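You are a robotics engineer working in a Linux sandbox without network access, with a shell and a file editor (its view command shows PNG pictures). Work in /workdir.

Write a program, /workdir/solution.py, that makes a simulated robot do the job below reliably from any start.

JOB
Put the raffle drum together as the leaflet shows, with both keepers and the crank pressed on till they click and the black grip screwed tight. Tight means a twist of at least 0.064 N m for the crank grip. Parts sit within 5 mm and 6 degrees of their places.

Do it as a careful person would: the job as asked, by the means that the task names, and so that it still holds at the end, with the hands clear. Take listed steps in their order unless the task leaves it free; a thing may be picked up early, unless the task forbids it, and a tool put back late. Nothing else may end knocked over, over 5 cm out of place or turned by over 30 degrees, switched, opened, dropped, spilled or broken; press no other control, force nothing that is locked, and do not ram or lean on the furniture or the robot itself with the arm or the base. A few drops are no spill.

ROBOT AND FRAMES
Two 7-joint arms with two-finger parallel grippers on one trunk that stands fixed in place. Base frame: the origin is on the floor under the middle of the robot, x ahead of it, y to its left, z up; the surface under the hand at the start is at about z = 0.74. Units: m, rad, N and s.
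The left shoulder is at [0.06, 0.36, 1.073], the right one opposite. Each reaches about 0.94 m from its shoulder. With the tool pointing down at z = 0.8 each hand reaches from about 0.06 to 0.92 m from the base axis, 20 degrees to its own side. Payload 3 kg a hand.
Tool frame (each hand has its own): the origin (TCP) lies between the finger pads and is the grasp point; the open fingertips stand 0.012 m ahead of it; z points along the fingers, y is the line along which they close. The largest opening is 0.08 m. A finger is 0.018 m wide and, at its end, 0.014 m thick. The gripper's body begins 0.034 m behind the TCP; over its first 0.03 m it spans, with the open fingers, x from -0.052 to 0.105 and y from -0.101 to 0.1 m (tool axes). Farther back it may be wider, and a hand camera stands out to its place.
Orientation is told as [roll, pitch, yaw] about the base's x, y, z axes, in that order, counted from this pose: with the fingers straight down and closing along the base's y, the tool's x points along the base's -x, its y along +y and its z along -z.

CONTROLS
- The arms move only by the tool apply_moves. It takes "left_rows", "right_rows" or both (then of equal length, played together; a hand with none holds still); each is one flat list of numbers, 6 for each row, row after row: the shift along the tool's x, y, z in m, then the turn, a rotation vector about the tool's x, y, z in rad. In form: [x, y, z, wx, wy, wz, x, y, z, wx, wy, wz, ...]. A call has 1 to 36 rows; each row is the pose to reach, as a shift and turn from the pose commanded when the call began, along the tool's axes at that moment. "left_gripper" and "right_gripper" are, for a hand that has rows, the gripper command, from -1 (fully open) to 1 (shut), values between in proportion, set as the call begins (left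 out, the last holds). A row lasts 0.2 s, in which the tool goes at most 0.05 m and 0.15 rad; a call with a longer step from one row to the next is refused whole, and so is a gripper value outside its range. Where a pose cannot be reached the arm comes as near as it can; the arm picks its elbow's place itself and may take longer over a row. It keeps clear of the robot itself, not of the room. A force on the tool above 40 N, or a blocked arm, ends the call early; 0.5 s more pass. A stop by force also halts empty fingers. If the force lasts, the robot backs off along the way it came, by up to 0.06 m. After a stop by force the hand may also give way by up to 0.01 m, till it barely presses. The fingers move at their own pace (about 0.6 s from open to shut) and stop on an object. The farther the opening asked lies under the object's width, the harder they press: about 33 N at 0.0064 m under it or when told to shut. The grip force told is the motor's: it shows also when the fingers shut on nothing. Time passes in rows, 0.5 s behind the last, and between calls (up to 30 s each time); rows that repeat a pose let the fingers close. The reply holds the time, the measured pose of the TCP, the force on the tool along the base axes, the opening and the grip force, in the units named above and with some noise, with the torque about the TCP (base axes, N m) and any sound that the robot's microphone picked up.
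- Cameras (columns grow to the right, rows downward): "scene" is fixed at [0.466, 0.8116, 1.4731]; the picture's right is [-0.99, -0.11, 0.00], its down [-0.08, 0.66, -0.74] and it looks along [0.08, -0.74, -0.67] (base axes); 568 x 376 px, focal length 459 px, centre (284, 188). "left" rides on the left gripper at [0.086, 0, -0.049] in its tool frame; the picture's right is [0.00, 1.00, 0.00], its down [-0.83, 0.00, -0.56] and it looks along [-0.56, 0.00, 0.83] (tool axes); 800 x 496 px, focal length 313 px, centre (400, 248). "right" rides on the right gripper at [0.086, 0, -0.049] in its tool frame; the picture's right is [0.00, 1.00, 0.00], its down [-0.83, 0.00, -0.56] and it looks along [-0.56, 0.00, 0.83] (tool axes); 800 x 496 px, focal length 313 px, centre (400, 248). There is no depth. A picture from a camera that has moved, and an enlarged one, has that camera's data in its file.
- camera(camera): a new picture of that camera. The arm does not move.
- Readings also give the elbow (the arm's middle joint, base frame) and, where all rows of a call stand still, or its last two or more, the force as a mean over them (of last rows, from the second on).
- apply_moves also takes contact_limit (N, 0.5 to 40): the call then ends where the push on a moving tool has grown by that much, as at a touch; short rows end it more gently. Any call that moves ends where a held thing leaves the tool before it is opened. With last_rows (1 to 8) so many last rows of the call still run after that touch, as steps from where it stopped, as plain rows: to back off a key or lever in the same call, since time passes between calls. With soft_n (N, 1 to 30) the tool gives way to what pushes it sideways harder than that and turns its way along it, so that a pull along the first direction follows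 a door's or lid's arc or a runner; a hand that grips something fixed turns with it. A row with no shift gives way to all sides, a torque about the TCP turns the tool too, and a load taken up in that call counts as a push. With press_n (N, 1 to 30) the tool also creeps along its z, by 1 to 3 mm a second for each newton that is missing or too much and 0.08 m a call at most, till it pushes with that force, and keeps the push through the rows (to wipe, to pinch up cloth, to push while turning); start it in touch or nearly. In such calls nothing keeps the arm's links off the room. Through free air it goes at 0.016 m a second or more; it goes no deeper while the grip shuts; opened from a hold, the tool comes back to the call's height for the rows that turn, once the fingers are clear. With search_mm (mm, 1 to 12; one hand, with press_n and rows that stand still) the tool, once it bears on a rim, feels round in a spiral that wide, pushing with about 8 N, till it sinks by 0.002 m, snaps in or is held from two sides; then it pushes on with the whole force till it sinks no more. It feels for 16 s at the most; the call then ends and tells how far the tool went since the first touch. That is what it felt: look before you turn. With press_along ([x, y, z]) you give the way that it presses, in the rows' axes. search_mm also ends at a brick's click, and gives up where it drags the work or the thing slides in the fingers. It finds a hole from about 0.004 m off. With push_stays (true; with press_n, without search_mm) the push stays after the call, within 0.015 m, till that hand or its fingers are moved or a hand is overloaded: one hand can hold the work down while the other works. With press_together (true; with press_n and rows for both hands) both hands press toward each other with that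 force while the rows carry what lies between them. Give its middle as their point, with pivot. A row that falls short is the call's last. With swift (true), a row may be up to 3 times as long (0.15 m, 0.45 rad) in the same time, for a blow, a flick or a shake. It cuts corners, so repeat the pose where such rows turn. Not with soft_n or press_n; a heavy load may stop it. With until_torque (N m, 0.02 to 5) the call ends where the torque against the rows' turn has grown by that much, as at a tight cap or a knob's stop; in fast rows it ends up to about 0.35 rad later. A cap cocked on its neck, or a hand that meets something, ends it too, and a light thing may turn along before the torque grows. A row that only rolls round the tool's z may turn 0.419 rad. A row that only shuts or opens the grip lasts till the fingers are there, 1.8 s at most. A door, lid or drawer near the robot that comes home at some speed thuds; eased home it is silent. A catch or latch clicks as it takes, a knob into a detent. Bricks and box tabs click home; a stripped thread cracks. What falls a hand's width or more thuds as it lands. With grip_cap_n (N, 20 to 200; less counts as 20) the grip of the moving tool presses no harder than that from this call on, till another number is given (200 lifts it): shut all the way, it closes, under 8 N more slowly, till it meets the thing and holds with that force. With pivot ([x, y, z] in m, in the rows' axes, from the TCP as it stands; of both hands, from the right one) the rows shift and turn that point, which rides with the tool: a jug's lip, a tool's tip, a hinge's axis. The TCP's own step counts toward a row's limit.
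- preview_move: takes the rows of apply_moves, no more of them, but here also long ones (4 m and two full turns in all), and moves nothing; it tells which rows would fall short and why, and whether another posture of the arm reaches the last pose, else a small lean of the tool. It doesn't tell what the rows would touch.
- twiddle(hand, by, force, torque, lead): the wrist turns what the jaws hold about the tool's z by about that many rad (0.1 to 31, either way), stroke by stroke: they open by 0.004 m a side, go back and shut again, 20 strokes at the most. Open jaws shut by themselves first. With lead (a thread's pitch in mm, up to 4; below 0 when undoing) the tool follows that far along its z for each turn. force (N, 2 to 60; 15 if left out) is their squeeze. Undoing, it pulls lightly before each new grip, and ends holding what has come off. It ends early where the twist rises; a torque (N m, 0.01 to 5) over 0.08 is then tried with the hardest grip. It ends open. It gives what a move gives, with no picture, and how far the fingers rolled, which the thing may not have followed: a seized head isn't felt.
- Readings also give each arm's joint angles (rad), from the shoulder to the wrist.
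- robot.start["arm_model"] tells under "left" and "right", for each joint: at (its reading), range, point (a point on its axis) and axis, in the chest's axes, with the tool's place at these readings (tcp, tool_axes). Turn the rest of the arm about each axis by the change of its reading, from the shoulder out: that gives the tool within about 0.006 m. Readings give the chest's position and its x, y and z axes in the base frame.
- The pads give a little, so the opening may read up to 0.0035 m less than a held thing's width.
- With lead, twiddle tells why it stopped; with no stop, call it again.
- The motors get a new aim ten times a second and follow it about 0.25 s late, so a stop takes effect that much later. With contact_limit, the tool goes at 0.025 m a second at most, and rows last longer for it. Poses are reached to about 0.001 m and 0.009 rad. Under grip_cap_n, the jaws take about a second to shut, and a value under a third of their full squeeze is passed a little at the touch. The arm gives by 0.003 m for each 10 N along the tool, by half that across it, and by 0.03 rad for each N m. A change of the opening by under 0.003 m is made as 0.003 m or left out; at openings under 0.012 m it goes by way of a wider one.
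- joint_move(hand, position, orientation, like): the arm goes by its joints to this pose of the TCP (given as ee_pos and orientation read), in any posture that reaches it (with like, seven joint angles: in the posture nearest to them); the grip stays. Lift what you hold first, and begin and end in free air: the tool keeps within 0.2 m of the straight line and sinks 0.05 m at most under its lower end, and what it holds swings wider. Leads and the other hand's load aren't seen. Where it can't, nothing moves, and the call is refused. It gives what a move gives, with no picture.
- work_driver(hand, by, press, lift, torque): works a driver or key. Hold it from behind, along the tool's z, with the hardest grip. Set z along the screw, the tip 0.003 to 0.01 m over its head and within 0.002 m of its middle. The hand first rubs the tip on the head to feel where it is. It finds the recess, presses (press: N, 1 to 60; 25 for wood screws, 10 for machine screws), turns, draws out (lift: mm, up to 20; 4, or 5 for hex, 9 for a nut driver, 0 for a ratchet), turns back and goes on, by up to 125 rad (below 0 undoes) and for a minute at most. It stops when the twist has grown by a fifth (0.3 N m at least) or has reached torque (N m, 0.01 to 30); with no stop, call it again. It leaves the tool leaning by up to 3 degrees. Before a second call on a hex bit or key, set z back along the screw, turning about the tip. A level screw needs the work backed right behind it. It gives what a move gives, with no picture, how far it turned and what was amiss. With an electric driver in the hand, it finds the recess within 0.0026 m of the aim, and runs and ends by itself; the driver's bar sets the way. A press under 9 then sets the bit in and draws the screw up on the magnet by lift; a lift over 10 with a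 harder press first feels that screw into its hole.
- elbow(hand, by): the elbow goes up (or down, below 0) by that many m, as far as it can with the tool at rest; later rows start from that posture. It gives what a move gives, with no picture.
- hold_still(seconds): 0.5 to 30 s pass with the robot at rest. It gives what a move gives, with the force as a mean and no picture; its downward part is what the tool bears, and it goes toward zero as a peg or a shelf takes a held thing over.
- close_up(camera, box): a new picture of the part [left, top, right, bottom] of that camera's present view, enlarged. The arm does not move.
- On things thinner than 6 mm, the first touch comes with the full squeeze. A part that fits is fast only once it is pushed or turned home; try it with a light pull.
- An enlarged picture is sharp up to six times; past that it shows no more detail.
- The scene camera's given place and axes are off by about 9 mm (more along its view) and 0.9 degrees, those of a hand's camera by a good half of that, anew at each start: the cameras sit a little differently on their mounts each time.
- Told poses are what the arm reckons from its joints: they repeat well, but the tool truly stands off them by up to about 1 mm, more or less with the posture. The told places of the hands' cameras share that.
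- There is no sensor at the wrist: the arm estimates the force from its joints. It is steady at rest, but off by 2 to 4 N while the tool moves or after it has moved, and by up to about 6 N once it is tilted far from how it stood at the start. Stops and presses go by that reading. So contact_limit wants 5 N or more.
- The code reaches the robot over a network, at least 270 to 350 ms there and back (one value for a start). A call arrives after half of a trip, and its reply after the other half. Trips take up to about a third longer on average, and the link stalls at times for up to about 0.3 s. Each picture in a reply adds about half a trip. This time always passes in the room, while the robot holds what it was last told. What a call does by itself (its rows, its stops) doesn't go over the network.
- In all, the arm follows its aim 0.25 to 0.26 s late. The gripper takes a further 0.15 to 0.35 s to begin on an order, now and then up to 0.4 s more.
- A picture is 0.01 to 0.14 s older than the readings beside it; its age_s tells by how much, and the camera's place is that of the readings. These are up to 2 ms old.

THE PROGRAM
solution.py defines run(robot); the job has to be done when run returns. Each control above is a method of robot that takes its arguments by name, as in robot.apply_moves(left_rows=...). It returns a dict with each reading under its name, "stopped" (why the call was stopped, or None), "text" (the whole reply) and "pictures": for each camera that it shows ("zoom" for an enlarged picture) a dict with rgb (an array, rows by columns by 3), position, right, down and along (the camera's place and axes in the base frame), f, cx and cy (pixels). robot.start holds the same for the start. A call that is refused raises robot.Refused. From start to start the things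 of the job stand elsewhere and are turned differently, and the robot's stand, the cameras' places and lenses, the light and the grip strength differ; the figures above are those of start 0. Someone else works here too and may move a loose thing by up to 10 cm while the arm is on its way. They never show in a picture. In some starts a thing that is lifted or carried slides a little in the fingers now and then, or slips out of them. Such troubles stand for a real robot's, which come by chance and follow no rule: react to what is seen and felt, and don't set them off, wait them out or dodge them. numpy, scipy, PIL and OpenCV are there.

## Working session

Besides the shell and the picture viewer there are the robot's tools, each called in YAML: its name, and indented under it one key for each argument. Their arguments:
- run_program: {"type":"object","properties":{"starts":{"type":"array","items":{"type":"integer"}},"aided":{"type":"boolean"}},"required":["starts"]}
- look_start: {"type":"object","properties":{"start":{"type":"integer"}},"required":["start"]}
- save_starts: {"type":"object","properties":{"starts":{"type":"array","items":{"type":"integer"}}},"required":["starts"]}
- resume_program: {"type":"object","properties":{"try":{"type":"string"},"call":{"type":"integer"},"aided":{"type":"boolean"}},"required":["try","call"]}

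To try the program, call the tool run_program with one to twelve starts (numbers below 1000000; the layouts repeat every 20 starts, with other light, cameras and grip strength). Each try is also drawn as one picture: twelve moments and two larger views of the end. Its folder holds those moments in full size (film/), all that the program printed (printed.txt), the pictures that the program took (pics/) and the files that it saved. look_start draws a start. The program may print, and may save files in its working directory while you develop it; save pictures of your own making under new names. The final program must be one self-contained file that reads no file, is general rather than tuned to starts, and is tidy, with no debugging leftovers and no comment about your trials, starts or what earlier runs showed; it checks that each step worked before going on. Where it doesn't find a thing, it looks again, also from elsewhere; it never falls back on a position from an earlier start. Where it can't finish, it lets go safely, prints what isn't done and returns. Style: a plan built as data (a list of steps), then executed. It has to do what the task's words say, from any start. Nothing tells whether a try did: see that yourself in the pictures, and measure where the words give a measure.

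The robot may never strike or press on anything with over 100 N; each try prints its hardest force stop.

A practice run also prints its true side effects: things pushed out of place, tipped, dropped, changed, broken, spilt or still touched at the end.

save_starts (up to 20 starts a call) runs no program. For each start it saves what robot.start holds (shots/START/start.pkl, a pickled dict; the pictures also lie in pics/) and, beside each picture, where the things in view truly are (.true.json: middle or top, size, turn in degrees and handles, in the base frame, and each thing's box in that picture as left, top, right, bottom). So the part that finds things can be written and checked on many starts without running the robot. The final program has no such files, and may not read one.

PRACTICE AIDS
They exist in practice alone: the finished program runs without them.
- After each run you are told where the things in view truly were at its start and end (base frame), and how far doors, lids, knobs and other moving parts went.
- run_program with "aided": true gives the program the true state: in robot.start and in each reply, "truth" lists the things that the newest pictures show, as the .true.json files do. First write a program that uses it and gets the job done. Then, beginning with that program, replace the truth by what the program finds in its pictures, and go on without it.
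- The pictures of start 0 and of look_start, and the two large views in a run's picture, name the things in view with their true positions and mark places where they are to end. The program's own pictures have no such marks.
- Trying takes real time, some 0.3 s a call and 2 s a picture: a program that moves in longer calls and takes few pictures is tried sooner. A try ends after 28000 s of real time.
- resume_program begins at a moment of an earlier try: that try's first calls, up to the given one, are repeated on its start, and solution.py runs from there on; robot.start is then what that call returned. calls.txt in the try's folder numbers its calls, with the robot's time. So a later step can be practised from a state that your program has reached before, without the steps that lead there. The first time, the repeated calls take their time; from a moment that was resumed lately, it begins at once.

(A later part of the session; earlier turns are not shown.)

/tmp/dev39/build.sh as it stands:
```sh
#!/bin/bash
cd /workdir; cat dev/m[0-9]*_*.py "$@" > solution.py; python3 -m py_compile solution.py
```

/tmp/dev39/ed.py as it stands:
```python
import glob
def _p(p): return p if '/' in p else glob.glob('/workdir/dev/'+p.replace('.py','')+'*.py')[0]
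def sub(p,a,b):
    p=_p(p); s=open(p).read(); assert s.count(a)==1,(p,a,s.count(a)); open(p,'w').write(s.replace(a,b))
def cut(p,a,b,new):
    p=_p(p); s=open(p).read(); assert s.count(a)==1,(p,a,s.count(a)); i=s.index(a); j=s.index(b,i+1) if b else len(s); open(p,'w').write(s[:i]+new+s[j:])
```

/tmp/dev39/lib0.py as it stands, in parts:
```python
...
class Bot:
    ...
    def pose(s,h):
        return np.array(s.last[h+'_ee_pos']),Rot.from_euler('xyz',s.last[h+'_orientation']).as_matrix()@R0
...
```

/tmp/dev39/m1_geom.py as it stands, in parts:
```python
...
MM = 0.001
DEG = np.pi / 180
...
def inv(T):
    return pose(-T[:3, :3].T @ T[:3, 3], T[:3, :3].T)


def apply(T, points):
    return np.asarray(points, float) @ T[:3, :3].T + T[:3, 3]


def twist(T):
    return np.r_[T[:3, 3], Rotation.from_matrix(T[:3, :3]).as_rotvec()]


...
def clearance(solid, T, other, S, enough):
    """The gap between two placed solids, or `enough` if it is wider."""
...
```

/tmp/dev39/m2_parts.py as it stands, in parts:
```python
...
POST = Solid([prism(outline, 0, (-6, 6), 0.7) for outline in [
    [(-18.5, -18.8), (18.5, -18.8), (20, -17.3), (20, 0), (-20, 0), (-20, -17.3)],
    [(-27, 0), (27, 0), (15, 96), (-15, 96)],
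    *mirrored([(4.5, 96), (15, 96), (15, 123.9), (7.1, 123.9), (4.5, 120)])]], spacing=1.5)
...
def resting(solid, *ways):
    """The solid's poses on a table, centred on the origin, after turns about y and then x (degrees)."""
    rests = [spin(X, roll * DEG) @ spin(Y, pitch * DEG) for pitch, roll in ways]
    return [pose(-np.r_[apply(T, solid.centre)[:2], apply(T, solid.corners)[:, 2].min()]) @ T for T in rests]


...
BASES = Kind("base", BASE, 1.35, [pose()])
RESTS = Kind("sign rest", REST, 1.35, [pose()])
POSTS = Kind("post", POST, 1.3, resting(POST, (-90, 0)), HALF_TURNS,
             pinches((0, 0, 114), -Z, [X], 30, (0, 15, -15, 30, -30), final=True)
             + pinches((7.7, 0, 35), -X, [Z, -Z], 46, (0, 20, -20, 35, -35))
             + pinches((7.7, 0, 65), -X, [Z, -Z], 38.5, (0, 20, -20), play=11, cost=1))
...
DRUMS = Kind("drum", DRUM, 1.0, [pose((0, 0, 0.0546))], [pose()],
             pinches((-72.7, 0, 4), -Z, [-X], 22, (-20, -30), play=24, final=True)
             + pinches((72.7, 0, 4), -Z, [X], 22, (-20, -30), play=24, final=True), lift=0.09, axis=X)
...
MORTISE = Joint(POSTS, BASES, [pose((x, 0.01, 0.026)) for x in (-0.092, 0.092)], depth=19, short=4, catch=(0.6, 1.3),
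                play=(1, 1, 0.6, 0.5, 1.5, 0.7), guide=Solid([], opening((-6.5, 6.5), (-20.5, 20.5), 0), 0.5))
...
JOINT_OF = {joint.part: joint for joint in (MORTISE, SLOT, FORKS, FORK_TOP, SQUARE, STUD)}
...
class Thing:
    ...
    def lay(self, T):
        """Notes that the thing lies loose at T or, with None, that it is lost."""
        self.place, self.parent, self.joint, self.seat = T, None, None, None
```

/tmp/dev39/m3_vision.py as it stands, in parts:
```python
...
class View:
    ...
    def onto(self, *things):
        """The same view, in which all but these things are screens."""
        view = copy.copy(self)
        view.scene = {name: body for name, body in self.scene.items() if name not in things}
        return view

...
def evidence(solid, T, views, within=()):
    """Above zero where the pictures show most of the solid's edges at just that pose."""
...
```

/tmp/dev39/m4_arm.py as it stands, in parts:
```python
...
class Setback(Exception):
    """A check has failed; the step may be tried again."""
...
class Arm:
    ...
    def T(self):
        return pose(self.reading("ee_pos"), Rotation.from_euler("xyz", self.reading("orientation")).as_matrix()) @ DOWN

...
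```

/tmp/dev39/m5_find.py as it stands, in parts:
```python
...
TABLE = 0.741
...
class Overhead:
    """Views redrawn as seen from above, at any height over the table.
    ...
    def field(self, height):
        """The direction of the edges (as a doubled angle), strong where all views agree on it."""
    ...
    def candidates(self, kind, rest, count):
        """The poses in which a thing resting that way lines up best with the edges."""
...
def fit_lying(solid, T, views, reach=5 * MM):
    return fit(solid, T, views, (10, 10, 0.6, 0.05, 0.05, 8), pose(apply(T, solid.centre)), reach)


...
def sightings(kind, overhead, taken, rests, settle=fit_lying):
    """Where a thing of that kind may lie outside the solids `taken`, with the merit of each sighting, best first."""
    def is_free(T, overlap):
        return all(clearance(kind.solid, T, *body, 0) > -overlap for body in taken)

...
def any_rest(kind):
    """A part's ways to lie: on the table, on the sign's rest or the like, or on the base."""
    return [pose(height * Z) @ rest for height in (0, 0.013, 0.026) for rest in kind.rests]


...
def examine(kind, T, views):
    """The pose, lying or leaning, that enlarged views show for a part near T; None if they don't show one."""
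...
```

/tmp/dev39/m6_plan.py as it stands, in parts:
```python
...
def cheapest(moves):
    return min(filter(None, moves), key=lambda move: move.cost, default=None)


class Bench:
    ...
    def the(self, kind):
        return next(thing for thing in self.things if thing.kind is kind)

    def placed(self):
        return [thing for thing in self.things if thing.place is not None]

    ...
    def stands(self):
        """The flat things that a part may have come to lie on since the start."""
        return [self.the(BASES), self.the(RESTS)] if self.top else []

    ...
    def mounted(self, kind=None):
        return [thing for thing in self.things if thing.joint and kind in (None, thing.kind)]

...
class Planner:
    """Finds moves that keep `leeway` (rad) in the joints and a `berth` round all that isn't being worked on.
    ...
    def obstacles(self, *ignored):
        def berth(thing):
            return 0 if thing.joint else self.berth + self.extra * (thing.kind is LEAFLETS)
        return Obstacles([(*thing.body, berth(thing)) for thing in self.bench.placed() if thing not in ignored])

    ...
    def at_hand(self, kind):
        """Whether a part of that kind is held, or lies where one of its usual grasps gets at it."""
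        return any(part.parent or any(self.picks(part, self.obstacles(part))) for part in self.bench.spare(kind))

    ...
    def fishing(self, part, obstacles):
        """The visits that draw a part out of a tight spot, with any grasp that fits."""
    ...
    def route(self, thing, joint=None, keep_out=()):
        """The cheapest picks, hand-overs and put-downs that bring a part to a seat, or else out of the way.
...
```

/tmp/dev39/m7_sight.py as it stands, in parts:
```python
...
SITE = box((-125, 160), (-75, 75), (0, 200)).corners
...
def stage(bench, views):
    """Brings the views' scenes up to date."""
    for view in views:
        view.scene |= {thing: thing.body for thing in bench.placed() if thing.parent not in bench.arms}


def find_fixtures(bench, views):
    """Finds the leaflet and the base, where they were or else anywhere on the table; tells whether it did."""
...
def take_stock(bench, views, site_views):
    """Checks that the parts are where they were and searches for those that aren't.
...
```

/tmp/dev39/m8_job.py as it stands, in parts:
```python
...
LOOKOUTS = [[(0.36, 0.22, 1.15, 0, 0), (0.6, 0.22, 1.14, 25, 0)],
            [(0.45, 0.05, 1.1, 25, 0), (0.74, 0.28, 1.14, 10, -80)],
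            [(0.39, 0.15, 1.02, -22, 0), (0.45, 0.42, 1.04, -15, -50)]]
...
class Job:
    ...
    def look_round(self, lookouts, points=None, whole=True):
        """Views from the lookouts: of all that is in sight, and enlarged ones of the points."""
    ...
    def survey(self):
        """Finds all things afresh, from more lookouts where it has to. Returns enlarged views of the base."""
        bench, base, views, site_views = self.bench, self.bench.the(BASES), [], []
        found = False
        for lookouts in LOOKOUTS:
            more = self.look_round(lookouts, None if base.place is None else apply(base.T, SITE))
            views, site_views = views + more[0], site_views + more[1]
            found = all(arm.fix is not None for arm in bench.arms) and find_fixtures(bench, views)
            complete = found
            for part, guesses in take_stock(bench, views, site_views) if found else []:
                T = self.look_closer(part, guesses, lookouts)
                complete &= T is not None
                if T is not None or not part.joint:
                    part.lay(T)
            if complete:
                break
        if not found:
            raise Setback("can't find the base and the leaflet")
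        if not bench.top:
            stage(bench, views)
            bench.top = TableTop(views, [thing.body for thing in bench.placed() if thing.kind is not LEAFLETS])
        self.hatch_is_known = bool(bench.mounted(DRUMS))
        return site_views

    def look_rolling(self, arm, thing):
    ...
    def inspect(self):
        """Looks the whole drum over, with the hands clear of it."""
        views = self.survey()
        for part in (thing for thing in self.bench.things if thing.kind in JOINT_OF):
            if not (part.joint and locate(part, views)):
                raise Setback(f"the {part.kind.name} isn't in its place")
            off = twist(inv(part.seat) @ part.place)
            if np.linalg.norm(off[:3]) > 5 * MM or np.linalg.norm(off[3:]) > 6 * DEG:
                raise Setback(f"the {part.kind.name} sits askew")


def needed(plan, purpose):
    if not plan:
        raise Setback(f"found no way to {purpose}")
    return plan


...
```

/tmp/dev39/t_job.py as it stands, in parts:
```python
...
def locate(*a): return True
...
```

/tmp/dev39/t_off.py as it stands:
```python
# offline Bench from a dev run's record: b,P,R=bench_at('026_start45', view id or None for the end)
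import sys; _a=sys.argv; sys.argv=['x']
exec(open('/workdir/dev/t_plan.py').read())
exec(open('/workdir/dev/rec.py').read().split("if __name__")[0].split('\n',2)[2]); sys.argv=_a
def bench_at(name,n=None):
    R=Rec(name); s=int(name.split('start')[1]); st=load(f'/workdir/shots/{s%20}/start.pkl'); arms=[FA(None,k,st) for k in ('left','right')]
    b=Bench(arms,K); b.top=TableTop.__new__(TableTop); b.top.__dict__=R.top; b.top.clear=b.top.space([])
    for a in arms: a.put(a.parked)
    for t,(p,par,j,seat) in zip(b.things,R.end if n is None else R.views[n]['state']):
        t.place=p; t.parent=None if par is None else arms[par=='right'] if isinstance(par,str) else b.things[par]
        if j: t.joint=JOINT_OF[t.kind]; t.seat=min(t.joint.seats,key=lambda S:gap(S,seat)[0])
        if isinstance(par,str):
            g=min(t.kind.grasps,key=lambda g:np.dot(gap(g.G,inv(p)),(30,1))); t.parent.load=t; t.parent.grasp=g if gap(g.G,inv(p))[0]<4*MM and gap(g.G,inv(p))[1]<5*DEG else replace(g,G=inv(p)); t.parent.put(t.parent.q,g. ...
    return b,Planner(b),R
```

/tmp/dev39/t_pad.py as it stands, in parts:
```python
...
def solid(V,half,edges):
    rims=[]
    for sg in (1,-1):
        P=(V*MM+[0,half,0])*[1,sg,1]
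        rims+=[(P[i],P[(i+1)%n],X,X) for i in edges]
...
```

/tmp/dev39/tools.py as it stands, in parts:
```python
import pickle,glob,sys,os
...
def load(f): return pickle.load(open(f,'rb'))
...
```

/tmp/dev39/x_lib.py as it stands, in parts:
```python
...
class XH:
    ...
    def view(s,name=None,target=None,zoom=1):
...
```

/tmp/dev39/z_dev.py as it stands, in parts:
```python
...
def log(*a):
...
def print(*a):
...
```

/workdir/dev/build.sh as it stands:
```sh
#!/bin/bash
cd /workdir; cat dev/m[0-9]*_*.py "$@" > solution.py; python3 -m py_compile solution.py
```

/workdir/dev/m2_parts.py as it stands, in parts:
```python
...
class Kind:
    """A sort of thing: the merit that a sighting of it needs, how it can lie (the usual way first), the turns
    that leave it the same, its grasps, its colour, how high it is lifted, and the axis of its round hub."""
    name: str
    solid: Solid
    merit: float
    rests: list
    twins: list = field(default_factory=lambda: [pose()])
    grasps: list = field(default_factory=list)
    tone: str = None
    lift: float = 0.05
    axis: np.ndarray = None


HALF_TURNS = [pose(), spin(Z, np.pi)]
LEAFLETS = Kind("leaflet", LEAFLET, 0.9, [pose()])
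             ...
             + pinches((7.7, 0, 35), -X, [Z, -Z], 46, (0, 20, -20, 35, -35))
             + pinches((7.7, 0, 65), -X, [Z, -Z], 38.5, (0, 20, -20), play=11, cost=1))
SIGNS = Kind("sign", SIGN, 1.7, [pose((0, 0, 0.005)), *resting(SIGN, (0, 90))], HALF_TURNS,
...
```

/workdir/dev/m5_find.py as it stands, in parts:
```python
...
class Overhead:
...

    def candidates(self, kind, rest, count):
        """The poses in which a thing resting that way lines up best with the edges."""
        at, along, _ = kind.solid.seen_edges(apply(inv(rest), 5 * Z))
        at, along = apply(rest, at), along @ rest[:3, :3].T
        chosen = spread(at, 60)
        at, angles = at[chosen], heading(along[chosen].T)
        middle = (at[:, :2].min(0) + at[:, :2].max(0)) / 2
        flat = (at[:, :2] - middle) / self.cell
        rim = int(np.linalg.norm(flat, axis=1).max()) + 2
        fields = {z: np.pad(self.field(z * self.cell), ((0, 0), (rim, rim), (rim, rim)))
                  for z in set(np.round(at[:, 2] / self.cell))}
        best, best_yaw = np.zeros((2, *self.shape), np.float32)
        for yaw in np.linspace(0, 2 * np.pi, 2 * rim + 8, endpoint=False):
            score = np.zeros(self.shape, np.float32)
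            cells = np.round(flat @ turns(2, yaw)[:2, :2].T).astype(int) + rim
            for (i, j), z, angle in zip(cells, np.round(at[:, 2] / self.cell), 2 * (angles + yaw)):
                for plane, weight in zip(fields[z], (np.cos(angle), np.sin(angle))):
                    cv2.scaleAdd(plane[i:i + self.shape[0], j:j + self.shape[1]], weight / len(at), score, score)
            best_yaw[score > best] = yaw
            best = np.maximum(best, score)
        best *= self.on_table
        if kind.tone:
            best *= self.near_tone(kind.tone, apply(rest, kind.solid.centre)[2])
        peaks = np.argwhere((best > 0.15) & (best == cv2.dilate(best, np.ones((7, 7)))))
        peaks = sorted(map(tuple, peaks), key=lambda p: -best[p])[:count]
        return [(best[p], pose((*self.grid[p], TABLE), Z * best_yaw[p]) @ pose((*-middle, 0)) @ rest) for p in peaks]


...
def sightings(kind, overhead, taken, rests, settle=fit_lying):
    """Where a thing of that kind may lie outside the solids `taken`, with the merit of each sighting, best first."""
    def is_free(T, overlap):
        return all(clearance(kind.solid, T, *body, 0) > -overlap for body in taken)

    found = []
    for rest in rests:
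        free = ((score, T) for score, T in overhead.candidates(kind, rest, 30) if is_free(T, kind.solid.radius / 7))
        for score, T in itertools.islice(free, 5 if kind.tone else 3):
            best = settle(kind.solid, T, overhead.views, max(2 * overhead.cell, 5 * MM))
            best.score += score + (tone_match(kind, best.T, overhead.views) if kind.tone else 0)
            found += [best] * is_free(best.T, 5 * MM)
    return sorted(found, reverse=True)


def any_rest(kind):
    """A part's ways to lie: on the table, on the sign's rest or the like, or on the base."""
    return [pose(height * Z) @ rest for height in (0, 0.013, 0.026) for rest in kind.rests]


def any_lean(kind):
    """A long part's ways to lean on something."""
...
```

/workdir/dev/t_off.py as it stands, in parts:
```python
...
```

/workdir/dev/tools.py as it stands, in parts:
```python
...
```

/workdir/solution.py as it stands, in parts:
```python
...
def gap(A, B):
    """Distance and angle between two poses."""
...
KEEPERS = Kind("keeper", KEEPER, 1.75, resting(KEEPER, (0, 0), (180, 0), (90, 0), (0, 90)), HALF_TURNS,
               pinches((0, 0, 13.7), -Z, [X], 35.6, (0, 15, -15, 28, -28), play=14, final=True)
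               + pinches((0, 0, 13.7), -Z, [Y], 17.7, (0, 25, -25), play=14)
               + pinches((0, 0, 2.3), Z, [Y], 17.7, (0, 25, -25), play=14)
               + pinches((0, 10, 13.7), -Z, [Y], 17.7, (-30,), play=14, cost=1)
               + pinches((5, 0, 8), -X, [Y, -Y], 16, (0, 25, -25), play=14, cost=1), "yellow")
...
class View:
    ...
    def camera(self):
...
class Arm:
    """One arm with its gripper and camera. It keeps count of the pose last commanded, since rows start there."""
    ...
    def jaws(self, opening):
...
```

```bash
cd /workdir; sed -n '/^def rolling/,/^$/p' dev/m1_geom.py
```

```text
def rolling(tool, roll):
    return [tool @ spin(Z, a) for a in np.linspace(0, roll, int(np.ceil(abs(roll) / 0.2)) + 1)[1:]]
```

```bash
cd /workdir && export OMP_NUM_THREADS=1 OPENBLAS_NUM_THREADS=1
python - <<'E'
exec(open('dev/ed.py').read())
sub('m2','''    that leave it the same, its grasps, its colour, how high it is lifted, and the axis of its round hub."""''',
'''    that leave it the same, its grasps, its colour, how high it is lifted, the axis of its round hub, and the
    unsteady ways in which it may land but is never put down."""''')
sub('m2','''    axis: np.ndarray = None

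''','''    axis: np.ndarray = None
    perches: list = field(default_factory=list)

''')
sub('m2','''38.5, (0, 20, -20), play=11, cost=1))''','''38.5, (0, 20, -20), play=11, cost=1),
             perches=resting(POST, (0, 95.5), (0, 0)))''')
sub('m5','''for rest in kind.rests]


def any_lean''','''for rest in kind.rests + kind.perches]


def any_lean''')
sub('m8','''        """Finds all things afresh, from more lookouts where it has to. Returns enlarged views of the base."""''','''        """Finds all things afresh, from more lookouts where it has to."""''')
sub('m8','''        self.hatch_is_known = bool(bench.mounted(DRUMS))
        return site_views
''','''        self.hatch_is_known = bool(bench.mounted(DRUMS))
''')
cut('m8','''        views = self.survey()
        for part in (thing''','''def needed(''','''        parts = unseen = [thing for thing in self.bench.things if thing.kind in JOINT_OF]
        for lookouts in LOOKOUTS:
            _, views = self.look_round(lookouts, apply(self.bench.the(BASES).T, SITE), whole=False)
            unseen = [part for part in unseen if not (part.joint and locate(part, views))]
            if not unseen:
                break
        else:
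            raise Setback(f"the {unseen[0].kind.name} isn't in its place")
        for part in parts:
            off = twist(inv(part.seat) @ part.place)
            if np.linalg.norm(off[:3]) > 5 * MM or np.linalg.norm(off[3:]) > 6 * DEG:
                raise Setback(f"the {part.kind.name} sits askew")


''')
E
sed -n '/def inspect/,/^def feeling/p' dev/m8_job.py; dev/build.sh dev/z_dev.py; cat dev/t_lost.py; grep -n "survey" dev/z_dev.py dev/t_job.py
```

```text
    def inspect(self):
        """Looks the whole drum over, with the hands clear of it."""
        parts = unseen = [thing for thing in self.bench.things if thing.kind in JOINT_OF]
        for lookouts in LOOKOUTS:
            _, views = self.look_round(lookouts, apply(self.bench.the(BASES).T, SITE), whole=False)
            unseen = [part for part in unseen if not (part.joint and locate(part, views))]
            if not unseen:
                break
        else:
            raise Setback(f"the {unseen[0].kind.name} isn't in its place")
        for part in parts:
            off = twist(inv(part.seat) @ part.place)
            if np.linalg.norm(off[:3]) > 5 * MM or np.linalg.norm(off[3:]) > 6 * DEG:
                raise Setback(f"the {part.kind.name} sits askew")


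def needed(plan, purpose):
    if not plan:
        raise Setback(f"found no way to {purpose}")
    return plan


def feeling(joint, eye):
# replay every search for a lost part in dev runs
exec(open('/workdir/dev/t_off.py').read())
import re
for d in sorted(sum((glob.glob('/workdir/runs/'+a) for a in sys.argv[1:]),[])):
    name=d.split('/')[-1]; L=open(d+'/log.txt').read().split('\n'); ids=None; count=0
    for n,l in enumerate(L):
        if 'sight leaflet' in l: ids=eval(re.search(r'\[[0-9, ]*\]',l).group())
        if ' search ' in l and ids and len(ids)<5 and count<int(os.environ.get('N',9)):
            count+=1
            ex=next((x for x in L[n:n+12] if 'examine' in x),'')
            b,P,R=bench_at(name,ids[0]); b0=bench_at(name,4)[0]; b.top.views=[R.view(i,b0.things) for i in range(4)]; stage(b0,b.top.views)
            if 'extent' not in b.top.__dict__: b.top.extent=grown(b.top.bare|b.top.clutter,5)
            views=[R.view(i,b.things) for i in ids]; site=[R.view(i+1,b.things) for i in ids]; ids=None; sc=[]
            _s=sightings
            def sightings(*a):
                r=_s(*a); sc.extend((f.score,f.T) for f in r); return r
            t0=time.time(); find_fixtures(b,views); D=take_stock(b,views,site); sightings=_s
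            for t,G in D:
                close=[R.view(i,b.things).onto(t,*b.stands()) for i in eval(re.search(r'\[[0-9, ]*\]',ex).group())] if ex else []
                print(name,t.kind.name,'WAS',ex.split('] ',1)[-1],'%.0fs'%(time.time()-t0),flush=True)
                for T in G:
                    vs=close if close and all(v.inside(v.project(T[:3,3])) for v in close[:2]) else [v.onto(t,*b.stands()) for v in site]
                    T2=examine(t.kind,T,vs)
                    print('   ',T[:3,3],'%.2f'%max(s for s,S in sc if S is T or len(G)==1),T2 is not None and (T2[:3,3].round(3).tolist(),T2[2,:3].round(2).tolist()),flush=True)
                    if T2 is not None: break
            if not D: print(name,'nothing',l)
            elif os.environ.get('ROUTE') and T2 is not None: t.lay(T2); print(P.at_hand(t.kind),[(m.action,m.arm.name,round(m.cost,1)) for m in P.route(t,JOINT_OF[t.kind]) or []],bool(cheapest(P.fishing(t,P.obstacles(t)))))
dev/z_dev.py:30:for _x in 'survey bring take pick hand_over put set_down seat press_home steady make_room mount turn_crank tighten inspect'.split(): _trace(Job, _x)
dev/t_job.py:34:    def survey(s):
```

```bash
cd /workdir && export OMP_NUM_THREADS=1 OPENBLAS_NUM_THREADS=1 && cat > /tmp/t294.py <<'E'
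exec(open('/workdir/dev/t_off.py').read())
name='039_start294'; ids=[47,49,51,53]
b,P,R=bench_at(name,ids[0]); b0=bench_at(name,4)[0]; b.top.views=[R.view(i,b0.things) for i in range(4)]; stage(b0,b.top.views)
views=[R.view(i,b.things) for i in ids]; site=[R.view(i+1,b.things) for i in ids]
t0=time.time(); find_fixtures(b,views); D=take_stock(b,views,site); print(time.time()-t0)
for t,G in D:
    print(t.kind.name,[(T[:3,3].round(3).tolist(),T[2,:3].round(2).tolist()) for T in G])
    close=[R.view(i,b.things).onto(t,*b.stands()) for i in (59,60,61,62)]
    t0=time.time();T2=examine(t.kind,G[0],close); print(time.time()-t0, T2 is not None and (apply(T2,POST.centre).round(3),T2[2,:3].round(2)))
    t.lay(T2); m=cheapest(Planner(b,extra=3*MM).fishing(t,Planner(b,extra=3*MM).obstacles(t))); print(P.at_hand(t.kind),m and (m.arm.name,m.grasp.G.round(3),m.cost))
    t.parent,m.arm.load,m.arm.grasp=m.arm,t,m.grasp; t.place=inv(m.grasp.G)
    print([(x.action,x.arm.name,round(x.cost,1)) for x in P.route(t,MORTISE) or []])
E
grep "sight leaflet" runs/039_start294/log.txt | cut -c1-60 | head -4; python /tmp/t294.py
```

```text
  94.8   sight leaflet [5, 7, 9, 11] 0.90/0.50 [0.1 -0.5 0.3
 320.5   sight leaflet [30, 32, 34, 36] 0.90/0.49 [-0.0 0.2 
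 455.5   sight leaflet [47, 49, 51, 53] 0.88/0.49 [0.0 -0.2 
 611.5   sight leaflet [47, 49, 51, 53, 67, 69, 71, 73] 0.78
19.831201791763306
post [([0.574, 0.049, 0.794], [-0.0, 1.0, -0.1]), ([0.527, 0.09, 0.774], [1.0, 0.0, 0.0]), ([0.724, -0.104, 0.753], [0.98, 0.19, 0.02]), ([0.477, 0.109, 0.752], [0.96, -0.28, 0.11])]
15.575761556625366 (array([0.622, 0.06 , 0.793]), array([-0.18,  0.97, -0.17]))
False ('left', array([[ 0.   ,  1.   , -0.   ,  0.   ],
       [-0.   ,  0.   , -1.   ,  0.003],
       [-1.   ,  0.   ,  0.   , -0.008],
       [ 0.   ,  0.   ,  0.   ,  1.   ]]), np.float64(0.6687747584331727))
[('hand_over', 'right', np.float64(2.1)), ('seat', 'right', np.float64(0.4))]
```

```bash
cd /workdir && export OMP_NUM_THREADS=1 OPENBLAS_NUM_THREADS=1 && RAW=1 python dev/rec.py 039_start294 59 60 61 62 && python -c "
from PIL import Image; i=Image.open('pics/a.png'); print(i.size); i.resize((1100,int(i.size[1]*1100/i.size[0]))).save('pics/a2.png')"
```

```text
(1280, 794)
```

View /workdir/pics/a2.png

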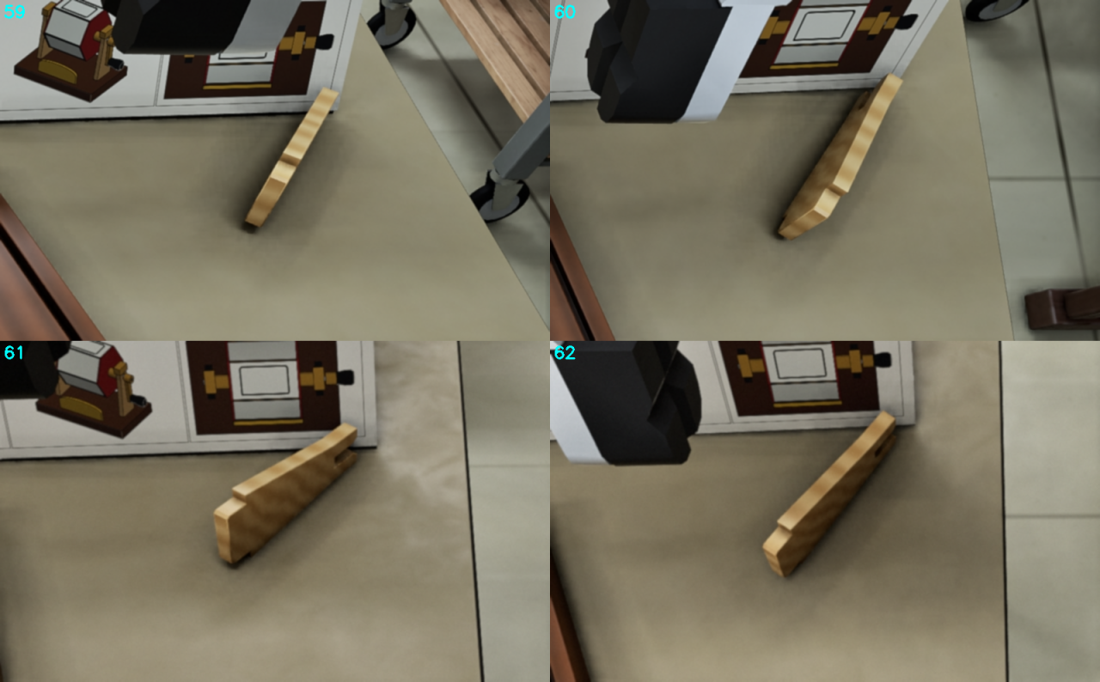

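```bash
cd /workdir && export OMP_NUM_THREADS=1 OPENBLAS_NUM_THREADS=1 && cat > /tmp/t294.py <<'E'
exec(open('/workdir/dev/t_off.py').read())
name='039_start294'; ids=[47,49,51,53]
b,P,R=bench_at(name,ids[0]); b0=bench_at(name,4)[0]; b.top.views=[R.view(i,b0.things) for i in range(4)]; stage(b0,b.top.views)
views=[R.view(i,b.things) for i in ids]; find_fixtures(b,views)
t=[x for x in b.things if x.place is None][0]
vs=[v.onto(t,*b.stands()) for v in views]
taken=[o.body for o in b.placed() if o.kind is not RESTS]
O=Overhead(vs,2.5*MM,top=b.top)
for rest in any_rest(POSTS):
    print(rest[2,:3].round(2),rest[2,3].round(3),[(round(float(s),2),apply(T,POST.centre)[:2].round(3).tolist()) for s,T in O.candidates(POSTS,rest,4)],'|',[(round(f.score,2),apply(f.T,POST.centre)[:2].round(3).tolist()) for f in sightings(POSTS,O,taken,[rest])])
close=[R.view(i,b.things).onto(t,*b.stands()) for i in (59,60,61,62)]
T2=examine(POSTS,pose((0.76,-0.13,TABLE),Z*-0.6+Z*np.pi)@POSTS.rests[0],close); print(apply(T2,POST.centre),T2[2,:3],evidence(POST,T2,close))
f=fit_lying(POST,T2,vs); print(f.score,f.share,[round(clearance(POST,T2,*x,0.02),4) for x in taken])
E
python /tmp/t294.py
```

```text
[1. 0. 0.] 0.006 [(0.63, [0.6, 0.043]), (0.56, [0.718, 0.085]), (0.54, [0.765, -0.132]), (0.53, [0.67, 0.202])] | [(np.float32(0.99), [0.768, -0.131])]
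[ 0.   1.  -0.1] 0.027 [(0.77, [0.613, 0.045]), (0.76, [0.638, 0.058]), (0.73, [0.675, 0.07]), (0.73, [0.662, 0.067])] | []
[0. 0. 1.] 0.019 [(0.4, [0.623, 0.073]), (0.4, [0.645, 0.083]), (0.38, [0.58, 0.058]), (0.38, [0.59, 0.06])] | []
[1. 0. 0.] 0.019 [(0.65, [0.602, 0.048]), (0.59, [0.703, 0.082]), (0.57, [0.562, 0.158]), (0.56, [0.58, 0.11])] | [(np.float32(0.95), [0.751, -0.14])]
[ 0.   1.  -0.1] 0.04 [(0.75, [0.608, 0.05]), (0.72, [0.623, 0.058]), (0.69, [0.66, 0.072]), (0.6, [0.608, 0.165])] | [(np.float32(1.02), [0.751, -0.125]), (np.float32(0.9), [0.748, -0.107]), (np.float32(0.67), [0.702, -0.109])]
[0. 0. 1.] 0.032 [(0.4, [0.583, 0.09]), (0.39, [0.635, 0.083]), (0.38, [0.605, 0.102]), (0.37, [0.613, 0.078])] | [(np.float32(0.66), [0.733, -0.107]), (np.float32(0.66), [0.746, -0.116]), (np.float32(0.54), [0.654, 0.034])]
[1. 0. 0.] 0.032 [(0.61, [0.595, 0.053]), (0.54, [0.575, 0.11]), (0.52, [0.597, 0.118]), (0.52, [0.69, 0.085])] | [(np.float32(1.09), [0.576, 0.11]), (np.float32(1.08), [0.597, 0.054]), (np.float32(0.96), [0.596, 0.118])]
[ 0.   1.  -0.1] 0.053 [(0.7, [0.61, 0.063]), (0.69, [0.62, 0.065]), (0.62, [0.66, 0.083]), (0.61, [0.675, 0.083])] | [(np.float32(1.26), [0.625, 0.063]), (np.float32(1.23), [0.614, 0.06]), (np.float32(1.16), [0.655, 0.083])]
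[0. 0. 1.] 0.045 [(0.41, [0.578, 0.095]), (0.4, [0.605, 0.092]), (0.39, [0.622, 0.105]), (0.38, [0.58, 0.07])] | [(np.float32(0.74), [0.606, 0.093]), (np.float32(0.72), [0.622, 0.106]), (np.float32(0.68), [0.58, 0.092])]
[ 0.773 -0.139  0.764] [-0.     0.995 -0.096] 265.4756044745444
0.8455481526347668 1.0 [np.float64(0.0057), 0.02, 0.02, 0.02, 0.02, 0.02, 0.02, 0.02, 0.02]
```

```bash
cd /workdir && export OMP_NUM_THREADS=1 OPENBLAS_NUM_THREADS=1 && python - <<'E'
exec(open('dev/ed.py').read())
sub('m5','overhead.candidates(kind, rest, 30) if is_free(T, kind.solid.radius / 7))','overhead.candidates(kind, rest) if is_free(T, kind.solid.radius / 7))')
sub('m5','def candidates(self, kind, rest, count):','def candidates(self, kind, rest, count=200):')
E
dev/build.sh dev/z_dev.py; cat > /tmp/t294.py <<'E'
exec(open('/workdir/dev/t_off.py').read())
name='039_start294'; ids=[47,49,51,53]
b,P,R=bench_at(name,ids[0]); b0=bench_at(name,4)[0]; b.top.views=[R.view(i,b0.things) for i in range(4)]; stage(b0,b.top.views)
views=[R.view(i,b.things) for i in ids]; site=[R.view(i+1,b.things) for i in ids]
t0=time.time(); find_fixtures(b,views); D=take_stock(b,views,site); print(time.time()-t0)
for t,G in D:
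    print(t.kind.name,[(apply(T,POST.centre).round(3).tolist(),T[2,:3].round(2).tolist()) for T in G])
    for g in G[::-1]:
        close=[R.view(i,b.things).onto(t,*b.stands()) for i in ((59,60,61,62) if g[1,3]<0 else (55,56,57,58))]
        t0=time.time();T2=examine(t.kind,g,close); print(round(time.time()-t0), T2 is not None and (apply(T2,POST.centre).round(3),T2[2,:3].round(2),evidence(POST,T2,close)))
    t.lay(T2); m=cheapest(Planner(b,extra=3*MM).fishing(t,Planner(b,extra=3*MM).obstacles(t))); print(P.at_hand(t.kind),m and (m.arm.name,m.grasp.G[:3,2:].round(3).T,m.cost))
    t.parent,m.arm.load,m.arm.grasp=m.arm,t,m.grasp; t.place=inv(m.grasp.G)
    print([(x.action,x.arm.name,round(x.cost,1)) for x in P.route(t,MORTISE) or []])
E
python /tmp/t294.py
```

```text
19.298314571380615
post [([0.625, 0.063, 0.789], [-0.0, 1.0, -0.1]), ([0.576, 0.11, 0.774], [1.0, 0.0, 0.0]), ([0.767, -0.134, 0.754], [0.98, 0.19, 0.02]), ([0.498, 0.061, 0.758], [0.96, -0.28, 0.11])]
18 False
16 (array([ 0.773, -0.139,  0.764]), array([-0. ,  1. , -0.1]), np.float64(269.4841514497994))
18 False
19 FalseTraceback (most recent call last):
  File "/tmp/t294.py", line 11, in <module>
    t.lay(T2); m=cheapest(Planner(b,extra=3*MM).fishing(t,Planner(b,extra=3*MM).obstacles(t))); print(P.at_hand(t.kind),m and (m.arm.name,m.grasp.G[:3,2:].round(3).T,m.cost))
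                 ~~~~~~~~^^^^^^^^^^^^^^^^^^^^^^^^^^^^^^^^^^^^^^^^^^^^^^^^^^^^^^^^^^^^^^^^^^^^^
  File "/workdir/dev/m6_plan.py", line 65, in cheapest
    return min(filter(None, moves), key=lambda move: move.cost, default=None)
  File "/workdir/dev/m6_plan.py", line 178, in fishing
    floor = min(self.bench.over_table([part.body]), 0)
                ~~~~~~~~~~~~~~~~~~~~~^^^^^^^^^^^^^
  File "/workdir/dev/m6_plan.py", line 115, in over_table
    points = np.vstack([apply(T, solid.probes) for solid, T in bodies])
                        ~~~~~^^^^^^^^^^^^^^^^^
  File "/workdir/dev/m1_geom.py", line 64, in apply
    return np.asarray(points, float) @ T[:3, :3].T + T[:3, 3]
                                       ~^^^^^^^^
TypeError: 'NoneType' object is not subscriptable
```

```bash
cd /workdir && export OMP_NUM_THREADS=1 OPENBLAS_NUM_THREADS=1 && cat > /tmp/t294.py <<'E'
exec(open('/workdir/dev/t_off.py').read())
name='039_start294'; ids=[47,49,51,53]
b,P,R=bench_at(name,ids[0]); b0=bench_at(name,4)[0]; b.top.views=[R.view(i,b0.things) for i in range(4)]; stage(b0,b.top.views)
views=[R.view(i,b.things) for i in ids]; find_fixtures(b,views)
t=[x for x in b.things if x.place is None][0]
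vs=[v.onto(t,*b.stands()) for v in views]
taken=[o.body for o in b.placed() if o.kind is not RESTS]
O=Overhead(vs,2.5*MM,top=b.top)
rest=POSTS.perches[0]; C=O.candidates(POSTS,rest,2000)
print(len(C),[(i,round(float(s),2),apply(T,POST.centre)[:2].round(3).tolist(),round(min(clearance(POST,T,*x,0) for x in taken),3)) for i,(s,T) in enumerate(C) if min(clearance(POST,T,*x,0) for x in taken)>-POST.radius/7][:12])
close=[R.view(i,b.things).onto(t,*b.stands()) for i in (59,60,61,62)]
T2=examine(POSTS,pose((0.76,-0.13,TABLE),Z*-0.6+Z*np.pi)@POSTS.rests[0],close)
t.lay(T2); m=cheapest(Planner(b,extra=3*MM).fishing(t,Planner(b,extra=3*MM).obstacles(t))); print(P.at_hand(t.kind),m and (m.arm.name,m.grasp.G[:3,2:].round(3).T,m.cost))
t.parent,m.arm.load,m.arm.grasp=m.arm,t,m.grasp; t.place=inv(m.grasp.G)
print([(x.action,x.arm.name,round(x.cost,1)) for x in P.route(t,MORTISE) or []])
E
python /tmp/t294.py
```

```text
41 [(0, 0.77, [0.613, 0.045], np.float64(-0.01)), (1, 0.76, [0.638, 0.058], np.float64(-0.01)), (2, 0.73, [0.675, 0.07], np.float64(-0.01)), (3, 0.73, [0.662, 0.067], np.float64(-0.01)), (4, 0.64, [0.568, 0.17], np.float64(-0.01)), (5, 0.63, [0.588, 0.175], np.float64(-0.01)), (6, 0.62, [0.575, 0.148], np.float64(-0.01)), (7, 0.58, [0.77, -0.135], 0), (8, 0.58, [0.6, 0.145], np.float64(-0.01)), (9, 0.57, [0.625, 0.123], np.float64(-0.01)), (10, 0.56, [0.583, 0.035], np.float64(-0.01)), (11, 0.55, [0.633, 0.105], np.float64(-0.01))]
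False ('right', array([[-0.   , -0.809,  0.588],
       [ 0.   ,  0.002, -0.01 ]]), np.float64(0.7282924182266548))
[('hand_over', 'left', np.float64(2.1)), ('seat', 'left', np.float64(0.3))]
```

```bash
cd /workdir && sed -n '/^def clearance/,/^$/p;/    def distance/,/^$/p' dev/m1_geom.py
```

```text
    def distance(self, points):
        return (points @ self.planes[:, :3].T + self.planes[:, 3]).max(-1)

    def distance(self, points):
        return np.min([piece.distance(points) for piece in self.pieces], axis=0)

def clearance(solid, T, other, S, enough):
    """The gap between two placed solids, or `enough` if it is wider."""
    M = inv(S) @ T
    if np.linalg.norm(apply(M, solid.centre) - other.centre) < solid.radius + other.radius + enough:
        for body, points in ((other, apply(M, solid.probes)), (solid, apply(inv(M), other.probes))):
            near = np.all(np.abs(points - body.centre) < body.half_size + max(enough, 0), axis=1)
            if near.any():
                enough = min(enough, body.distance(points[near]).min())
    return enough
```

```bash
cd /workdir && export OMP_NUM_THREADS=1 OPENBLAS_NUM_THREADS=1 && python - <<'E'
exec(open('dev/ed.py').read())
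sub('m5','''    found = []
    for rest in rests:
        free = ((score, T) for score, T in overhead.candidates(kind, rest) if is_free(T, kind.solid.radius / 7))''','''    found, roughly = [], min(kind.solid.radius / 7, 3 * overhead.cell)
    for rest in rests:
        free = ((score, T) for score, T in overhead.candidates(kind, rest) if is_free(T, roughly))''')
E
dev/build.sh dev/z_dev.py; cat dev/t_off.py | head -30; cat > dev/t_first.py <<'E'
# replay the first survey of dev runs and compare with what was recorded
exec(open('/workdir/dev/t_off.py').read())
for d in sorted(sum((glob.glob('/workdir/runs/'+a) for a in sys.argv[1:]),[])):
    name=d.split('/')[-1]; b0=bench_at(name,4)[0]; b,P,R=bench_at(name,4); b.top=None
    for t in b.things: t.lay(None)
    views=[R.view(i,b.things) for i in range(4)]
    ok=find_fixtures(b,views); D=take_stock(b,views,[])
    e=[(t.kind.name,round(1000*min([np.linalg.norm(apply(t.T,t.kind.solid.centre)-apply(u.T,t.kind.solid.centre)) for u in b.placed() if u.kind is t.kind]+[9]),1)) for t in b0.placed()]
    print(name,ok,len(D),[x for x in e if x[1]>1.5],flush=True)
E
(timeout 550 python dev/t_first.py '039_*' > /tmp/o1 2>&1 & timeout 550 python dev/t_first.py '036_*' > /tmp/o2 2>&1; wait); cat /tmp/o1 /tmp/o2 | tr '\n' ';' | cut -c1-1500
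```

```text
# offline Bench from a dev run's record: b,P,R=bench_at('026_start45', view id or None for the end)
import sys; _a=sys.argv; sys.argv=['x']
exec(open('/workdir/dev/t_plan.py').read())
exec(open('/workdir/dev/rec.py').read().split("if __name__")[0].split('\n',2)[2]); sys.argv=_a
def bench_at(name,n=None):
    R=Rec(name); s=int(name.split('start')[1]); st=load(f'/workdir/shots/{s%20}/start.pkl'); arms=[FA(None,k,st) for k in ('left','right')]
    b=Bench(arms,K); b.top=TableTop.__new__(TableTop); b.top.__dict__=R.top; b.top.clear=b.top.space([])
    for a in arms: a.put(a.parked)
    for t,(p,par,j,seat) in zip(b.things,R.end if n is None else R.views[n]['state']):
        t.place=p; t.parent=None if par is None else arms[par=='right'] if isinstance(par,str) else b.things[par]
        if j: t.joint=JOINT_OF[t.kind]; t.seat=min(t.joint.seats,key=lambda S:gap(S,seat)[0])
        if isinstance(par,str):
            g=min(t.kind.grasps,key=lambda g:np.dot(gap(g.G,inv(p)),(30,1))); t.parent.load=t; t.parent.grasp=g if gap(g.G,inv(p))[0]<4*MM and gap(g.G,inv(p))[1]<5*DEG else replace(g,G=inv(p)); t.parent.put(t.parent.q,g.width)
    return b,Planner(b),R
039_start280 True 0 [];039_start281 True 0 [];039_start282 True 0 [];039_start284 True 1 [];039_start285 True 0 [];039_start286 True 0 [];039_start287 True 0 [];039_start288 True 0 [];039_start289 True 0 [];039_start294 True 0 [];039_start295 True 0 [];039_start296 True 0 [];036_start240 True 1 [];036_start241 True 0 [];036_start244 True 0 [];036_start245 True 0 [];036_start246 True 0 [];036_start249 True 1 [];036_start250 True 0 [];036_start251 True 1 [];036_start253 True 0 [];036_start255 True 0 [];036_start256 True 0 [];036_start258 True 0 [];
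```

```bash
cd /workdir && cat dev/z_dev.py | cut -c1-220 | head -70
```

```text
# ======== dev logging ========
import pickle, time, traceback, sys, builtins
np.set_printoptions(precision=2, suppress=True, linewidth=200)
_f = open('log.txt', 'a'); _depth = [0]; _J = []; _views = []; _rec = []
def log(*a):
    c = _J[0].bench.arms[0].readings['clock'] if _J else 0
    builtins.print('%6.1f' % c, ' ' * _depth[0], *a, file=_f, flush=True)
def print(*a):
    log('PRINT', *a); builtins.print(*a); e = sys.exc_info()[1]
    if e and not isinstance(e, Setback): log(traceback.format_exc()); builtins.print(traceback.format_exc()[-400:])
def _d(A, B): return '[%s | %s]' % tuple(' '.join('%.1f' % x for x in v) for v in np.split(twist(inv(A) @ B) / np.repeat([MM, DEG], 3), 2))
def _n(x):
    if isinstance(x, Thing): return x.kind.name
    if isinstance(x, Arm): return x.name
    if isinstance(x, Joint): return x.part.name
    if isinstance(x, Move): return '%s g%s c%.1f at%s' % (x.arm.name, [k.grasps.index(x.grasp) for k in KIT if x.grasp in k.grasps][:1], x.cost, x.T[:3, 3].round(3).tolist())
    if isinstance(x, list): return '[%d]' % len(x) if len(x) > 3 or not all(isinstance(y, Thing) for y in x) else str([_n(y) for y in x])
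    return str(x)[:60]
def _trace(cls, name):
    f = getattr(cls, name)
    def g(self, *a, **k):
        log(name.upper(), *map(_n, a)); _depth[0] += 1
        try: return f(self, *a, **k)
        finally: _depth[0] -= 1
    setattr(cls, name, g)
    for s in PLAN:
        if s.skill is f: s.skill = g
for _x in 'survey bring take pick hand_over put set_down seat press_home steady make_room mount turn_crank tighten inspect'.split(): _trace(Job, _x)
_init = Job.__init__
def _i(self, robot): _init(self, robot); _J[:] = [self]
Job.__init__ = _i
_call = Arm.call
def _c(self, control, **k):
    def ctl(**k):
        try: r = control(**k)
        except self.robot.Refused as e: log('refused', e); raise
        self.readings.update(r)
        extra = [l for l in r['text'].split('\n') if not l.startswith(('left_', 'right_', 'chest', 'clock', 'stopped')) and 'joints allow' not in l and 'stops so far' not in l]
        tag = 'swing' if 'like' in k else 'twiddle' if 'by' in k else 'jaws' if self.name + '_gripper' in k else 'touch' if 'contact_limit' in k else 'line'
        far = gap(self.aim, self.T)[0] > 0.002 or 'like' in k and np.abs(self.q - k['like']).max() > 0.15
        if tag != 'swing' or extra or r['stopped'] or far:
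            log('.', self.name[0], tag, _d(self.aim, self.T), 'F', self.reading('ft_force').tolist(), 'w%.1f' % (self.width * 1000), (r['stopped'] or '')[:70], extra or '', 'POSTURE %s %s' % (self.q, np.array(k['like']))
        return r
    return _call(self, ctl, **k)
Arm.call = _c
_cal = Arm.calibrate
def _k(self):
    r = _cal(self); log('cal', self.name, r and _d(np.eye(4), self.fix)); return r
Arm.calibrate = _k
_SOL = {id(v): k for k, v in list(globals().items()) if isinstance(v, Solid)}
def _state():
    b = _J[0].bench
    ix = lambda p: None if p is None else p.name if isinstance(p, Arm) else b.things.index(p)
    return [(t.place, ix(t.parent), t.joint and t.joint.part.name, t.seat) for t in b.things]
_look = look; _pic = Arm.picture; _last = []
def _p(self, *a, **k): _last[:] = [_pic(self, *a, **k)]; return _last[0]
Arm.picture = _p
def look(bench, arm, points=None, **k):
    v = _look(bench, arm, points, **k); v.id = len(_views); p = {k: x for k, x in _last[0].items() if k != 'rgb'}
    _views.append(dict(pic=p, sum=int(np.asarray(_last[0]['rgb'], np.int64).sum()), fix=v.fix, arm=arm.name, state=_state(), tools=[a.T for a in bench.arms],
                       scene=[(bench.things.index(k) if isinstance(k, Thing) else None, _SOL[id(s)], T) for k, (s, T) in v.scene.items()]))
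    return v
_sight = sight
def sight(thing, views, *a):
    f = _sight(thing, views, *a); _rec.append(('sight', _J[0].bench.things.index(thing), [v.id for v in views], _state(), f.T, f.score))
    log('sight', thing.kind.name, [v.id for v in views], '%.2f/%.2f' % (f.score, f.share), _d(thing.T, f.T), 'seat' + _d(thing.parent.T @ thing.seat, f.T) if thing.joint else ''); return f
_fit = fit; _best = [0]
def fit(*a, **k):
```

```bash
cd /workdir && cat > dev/z_drop.py <<'E'


# ======== practice only: let go of parts at random moments to exercise the recovery ========
TRIES = 11
_rng = []; _drops = Counter(); _call2 = Arm.call
def print(*a):
    log('PRINT', *a); e = sys.exc_info()[1]
    if e and not isinstance(e, Setback): log(traceback.format_exc()); builtins.print(traceback.format_exc()[-300:])
    if not e: builtins.print('drops', sum(_drops.values()), str(a[0])[:45])
def _c2(self, control, **k):
    if not _rng: _rng.append(np.random.default_rng(int(np.asarray(self.robot.start['pictures']['scene']['rgb'], np.int64).sum())))
    before = self.T; r = _call2(self, control, **k); part = self.load
    if part and _drops[part.kind] < (1 if part.kind is DRUMS else 3 if part.kind in (POSTS, KEEPERS) else 2) and self.name + '_gripper' not in k:
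        way = np.dot(gap(before, self.T), (1, 0.05))
        if _rng[0].random() < 1 - np.exp(-way / 0.5):
            self.load = None; self.jaws(self.width + 0.006); self.load = part; _drops[part.kind] += 1
            self.robot.hold_still(seconds=3)
            truth = self.robot.camera(camera='scene').get('truth', [])
            log('DROP', part.kind.name, apply(part.T, part.kind.solid.centre).round(3).tolist(), 'TRUE', [(np.round(t.get('middle', t.get('top')), 3).tolist()) for t in truth if str(t.get('name', t)).split()[-1].strip("'") == part.kind.name])
            self.jaws(0)
    return r
Arm.call = _c2
E
python - <<'E'
import json; d=json.load(open('/workdir/shots/0/pics/000_scene.true.json')); print(type(d), str(d)[:400])
E
dev/build.sh dev/z_dev.py dev/z_drop.py; python -c "import ast;ast.parse(open('/workdir/solution.py').read())"
```

```text
<class 'dict'> {'time_s': 0.0, 'things': [{'name': 'raffle base', 'centre': [0.691, 0.147, 0.753], 'size': [0.25, 0.15, 0.026], 'yaw': -84.0, 'tilt': 0, 'foot_top_z': [0.74, 0.766], 'box': [163, 184, 250, 278]}, {'name': 'forked post', 'centre': [0.702, -0.063, 0.746], 'size': [0.012, 0.054, 0.143], 'yaw': -2.0, 'tilt': 90, 'foot_top_z': [0.74, 0.752], 'box': [197, 160, 256, 178]}, {'name': 'forked post', 'centr
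```

```bash
cd /workdir && python - <<'E'
s=open('dev/z_drop.py').read()
a=s.index("            truth = self.robot"); b=s.index("            self.jaws(0)")
s=s[:a]+'''            truth = self.robot.camera(camera='scene').get('truth', [])
            try: truth = [(t['centre'], t['yaw'], t['tilt']) for t in (truth['things'] if isinstance(truth, dict) else truth) if t['name'].endswith(part.kind.name)]
            except Exception: truth = str(truth)[:300]
            log('DROP', part.kind.name, apply(part.T, part.kind.solid.centre).round(3).tolist(), 'TRUE', truth)
'''+s[b:]
open('dev/z_drop.py','w').write(s)
E
dev/build.sh dev/z_dev.py dev/z_drop.py; python -c "import ast;ast.parse(open('/workdir/solution.py').read())"; mkdir -p dev/bak40; cp dev/m?_*.py dev/bak40; df -h /workdir | tail -1
```

```text
/dev/vda        252G   11G   72G  13% /
```

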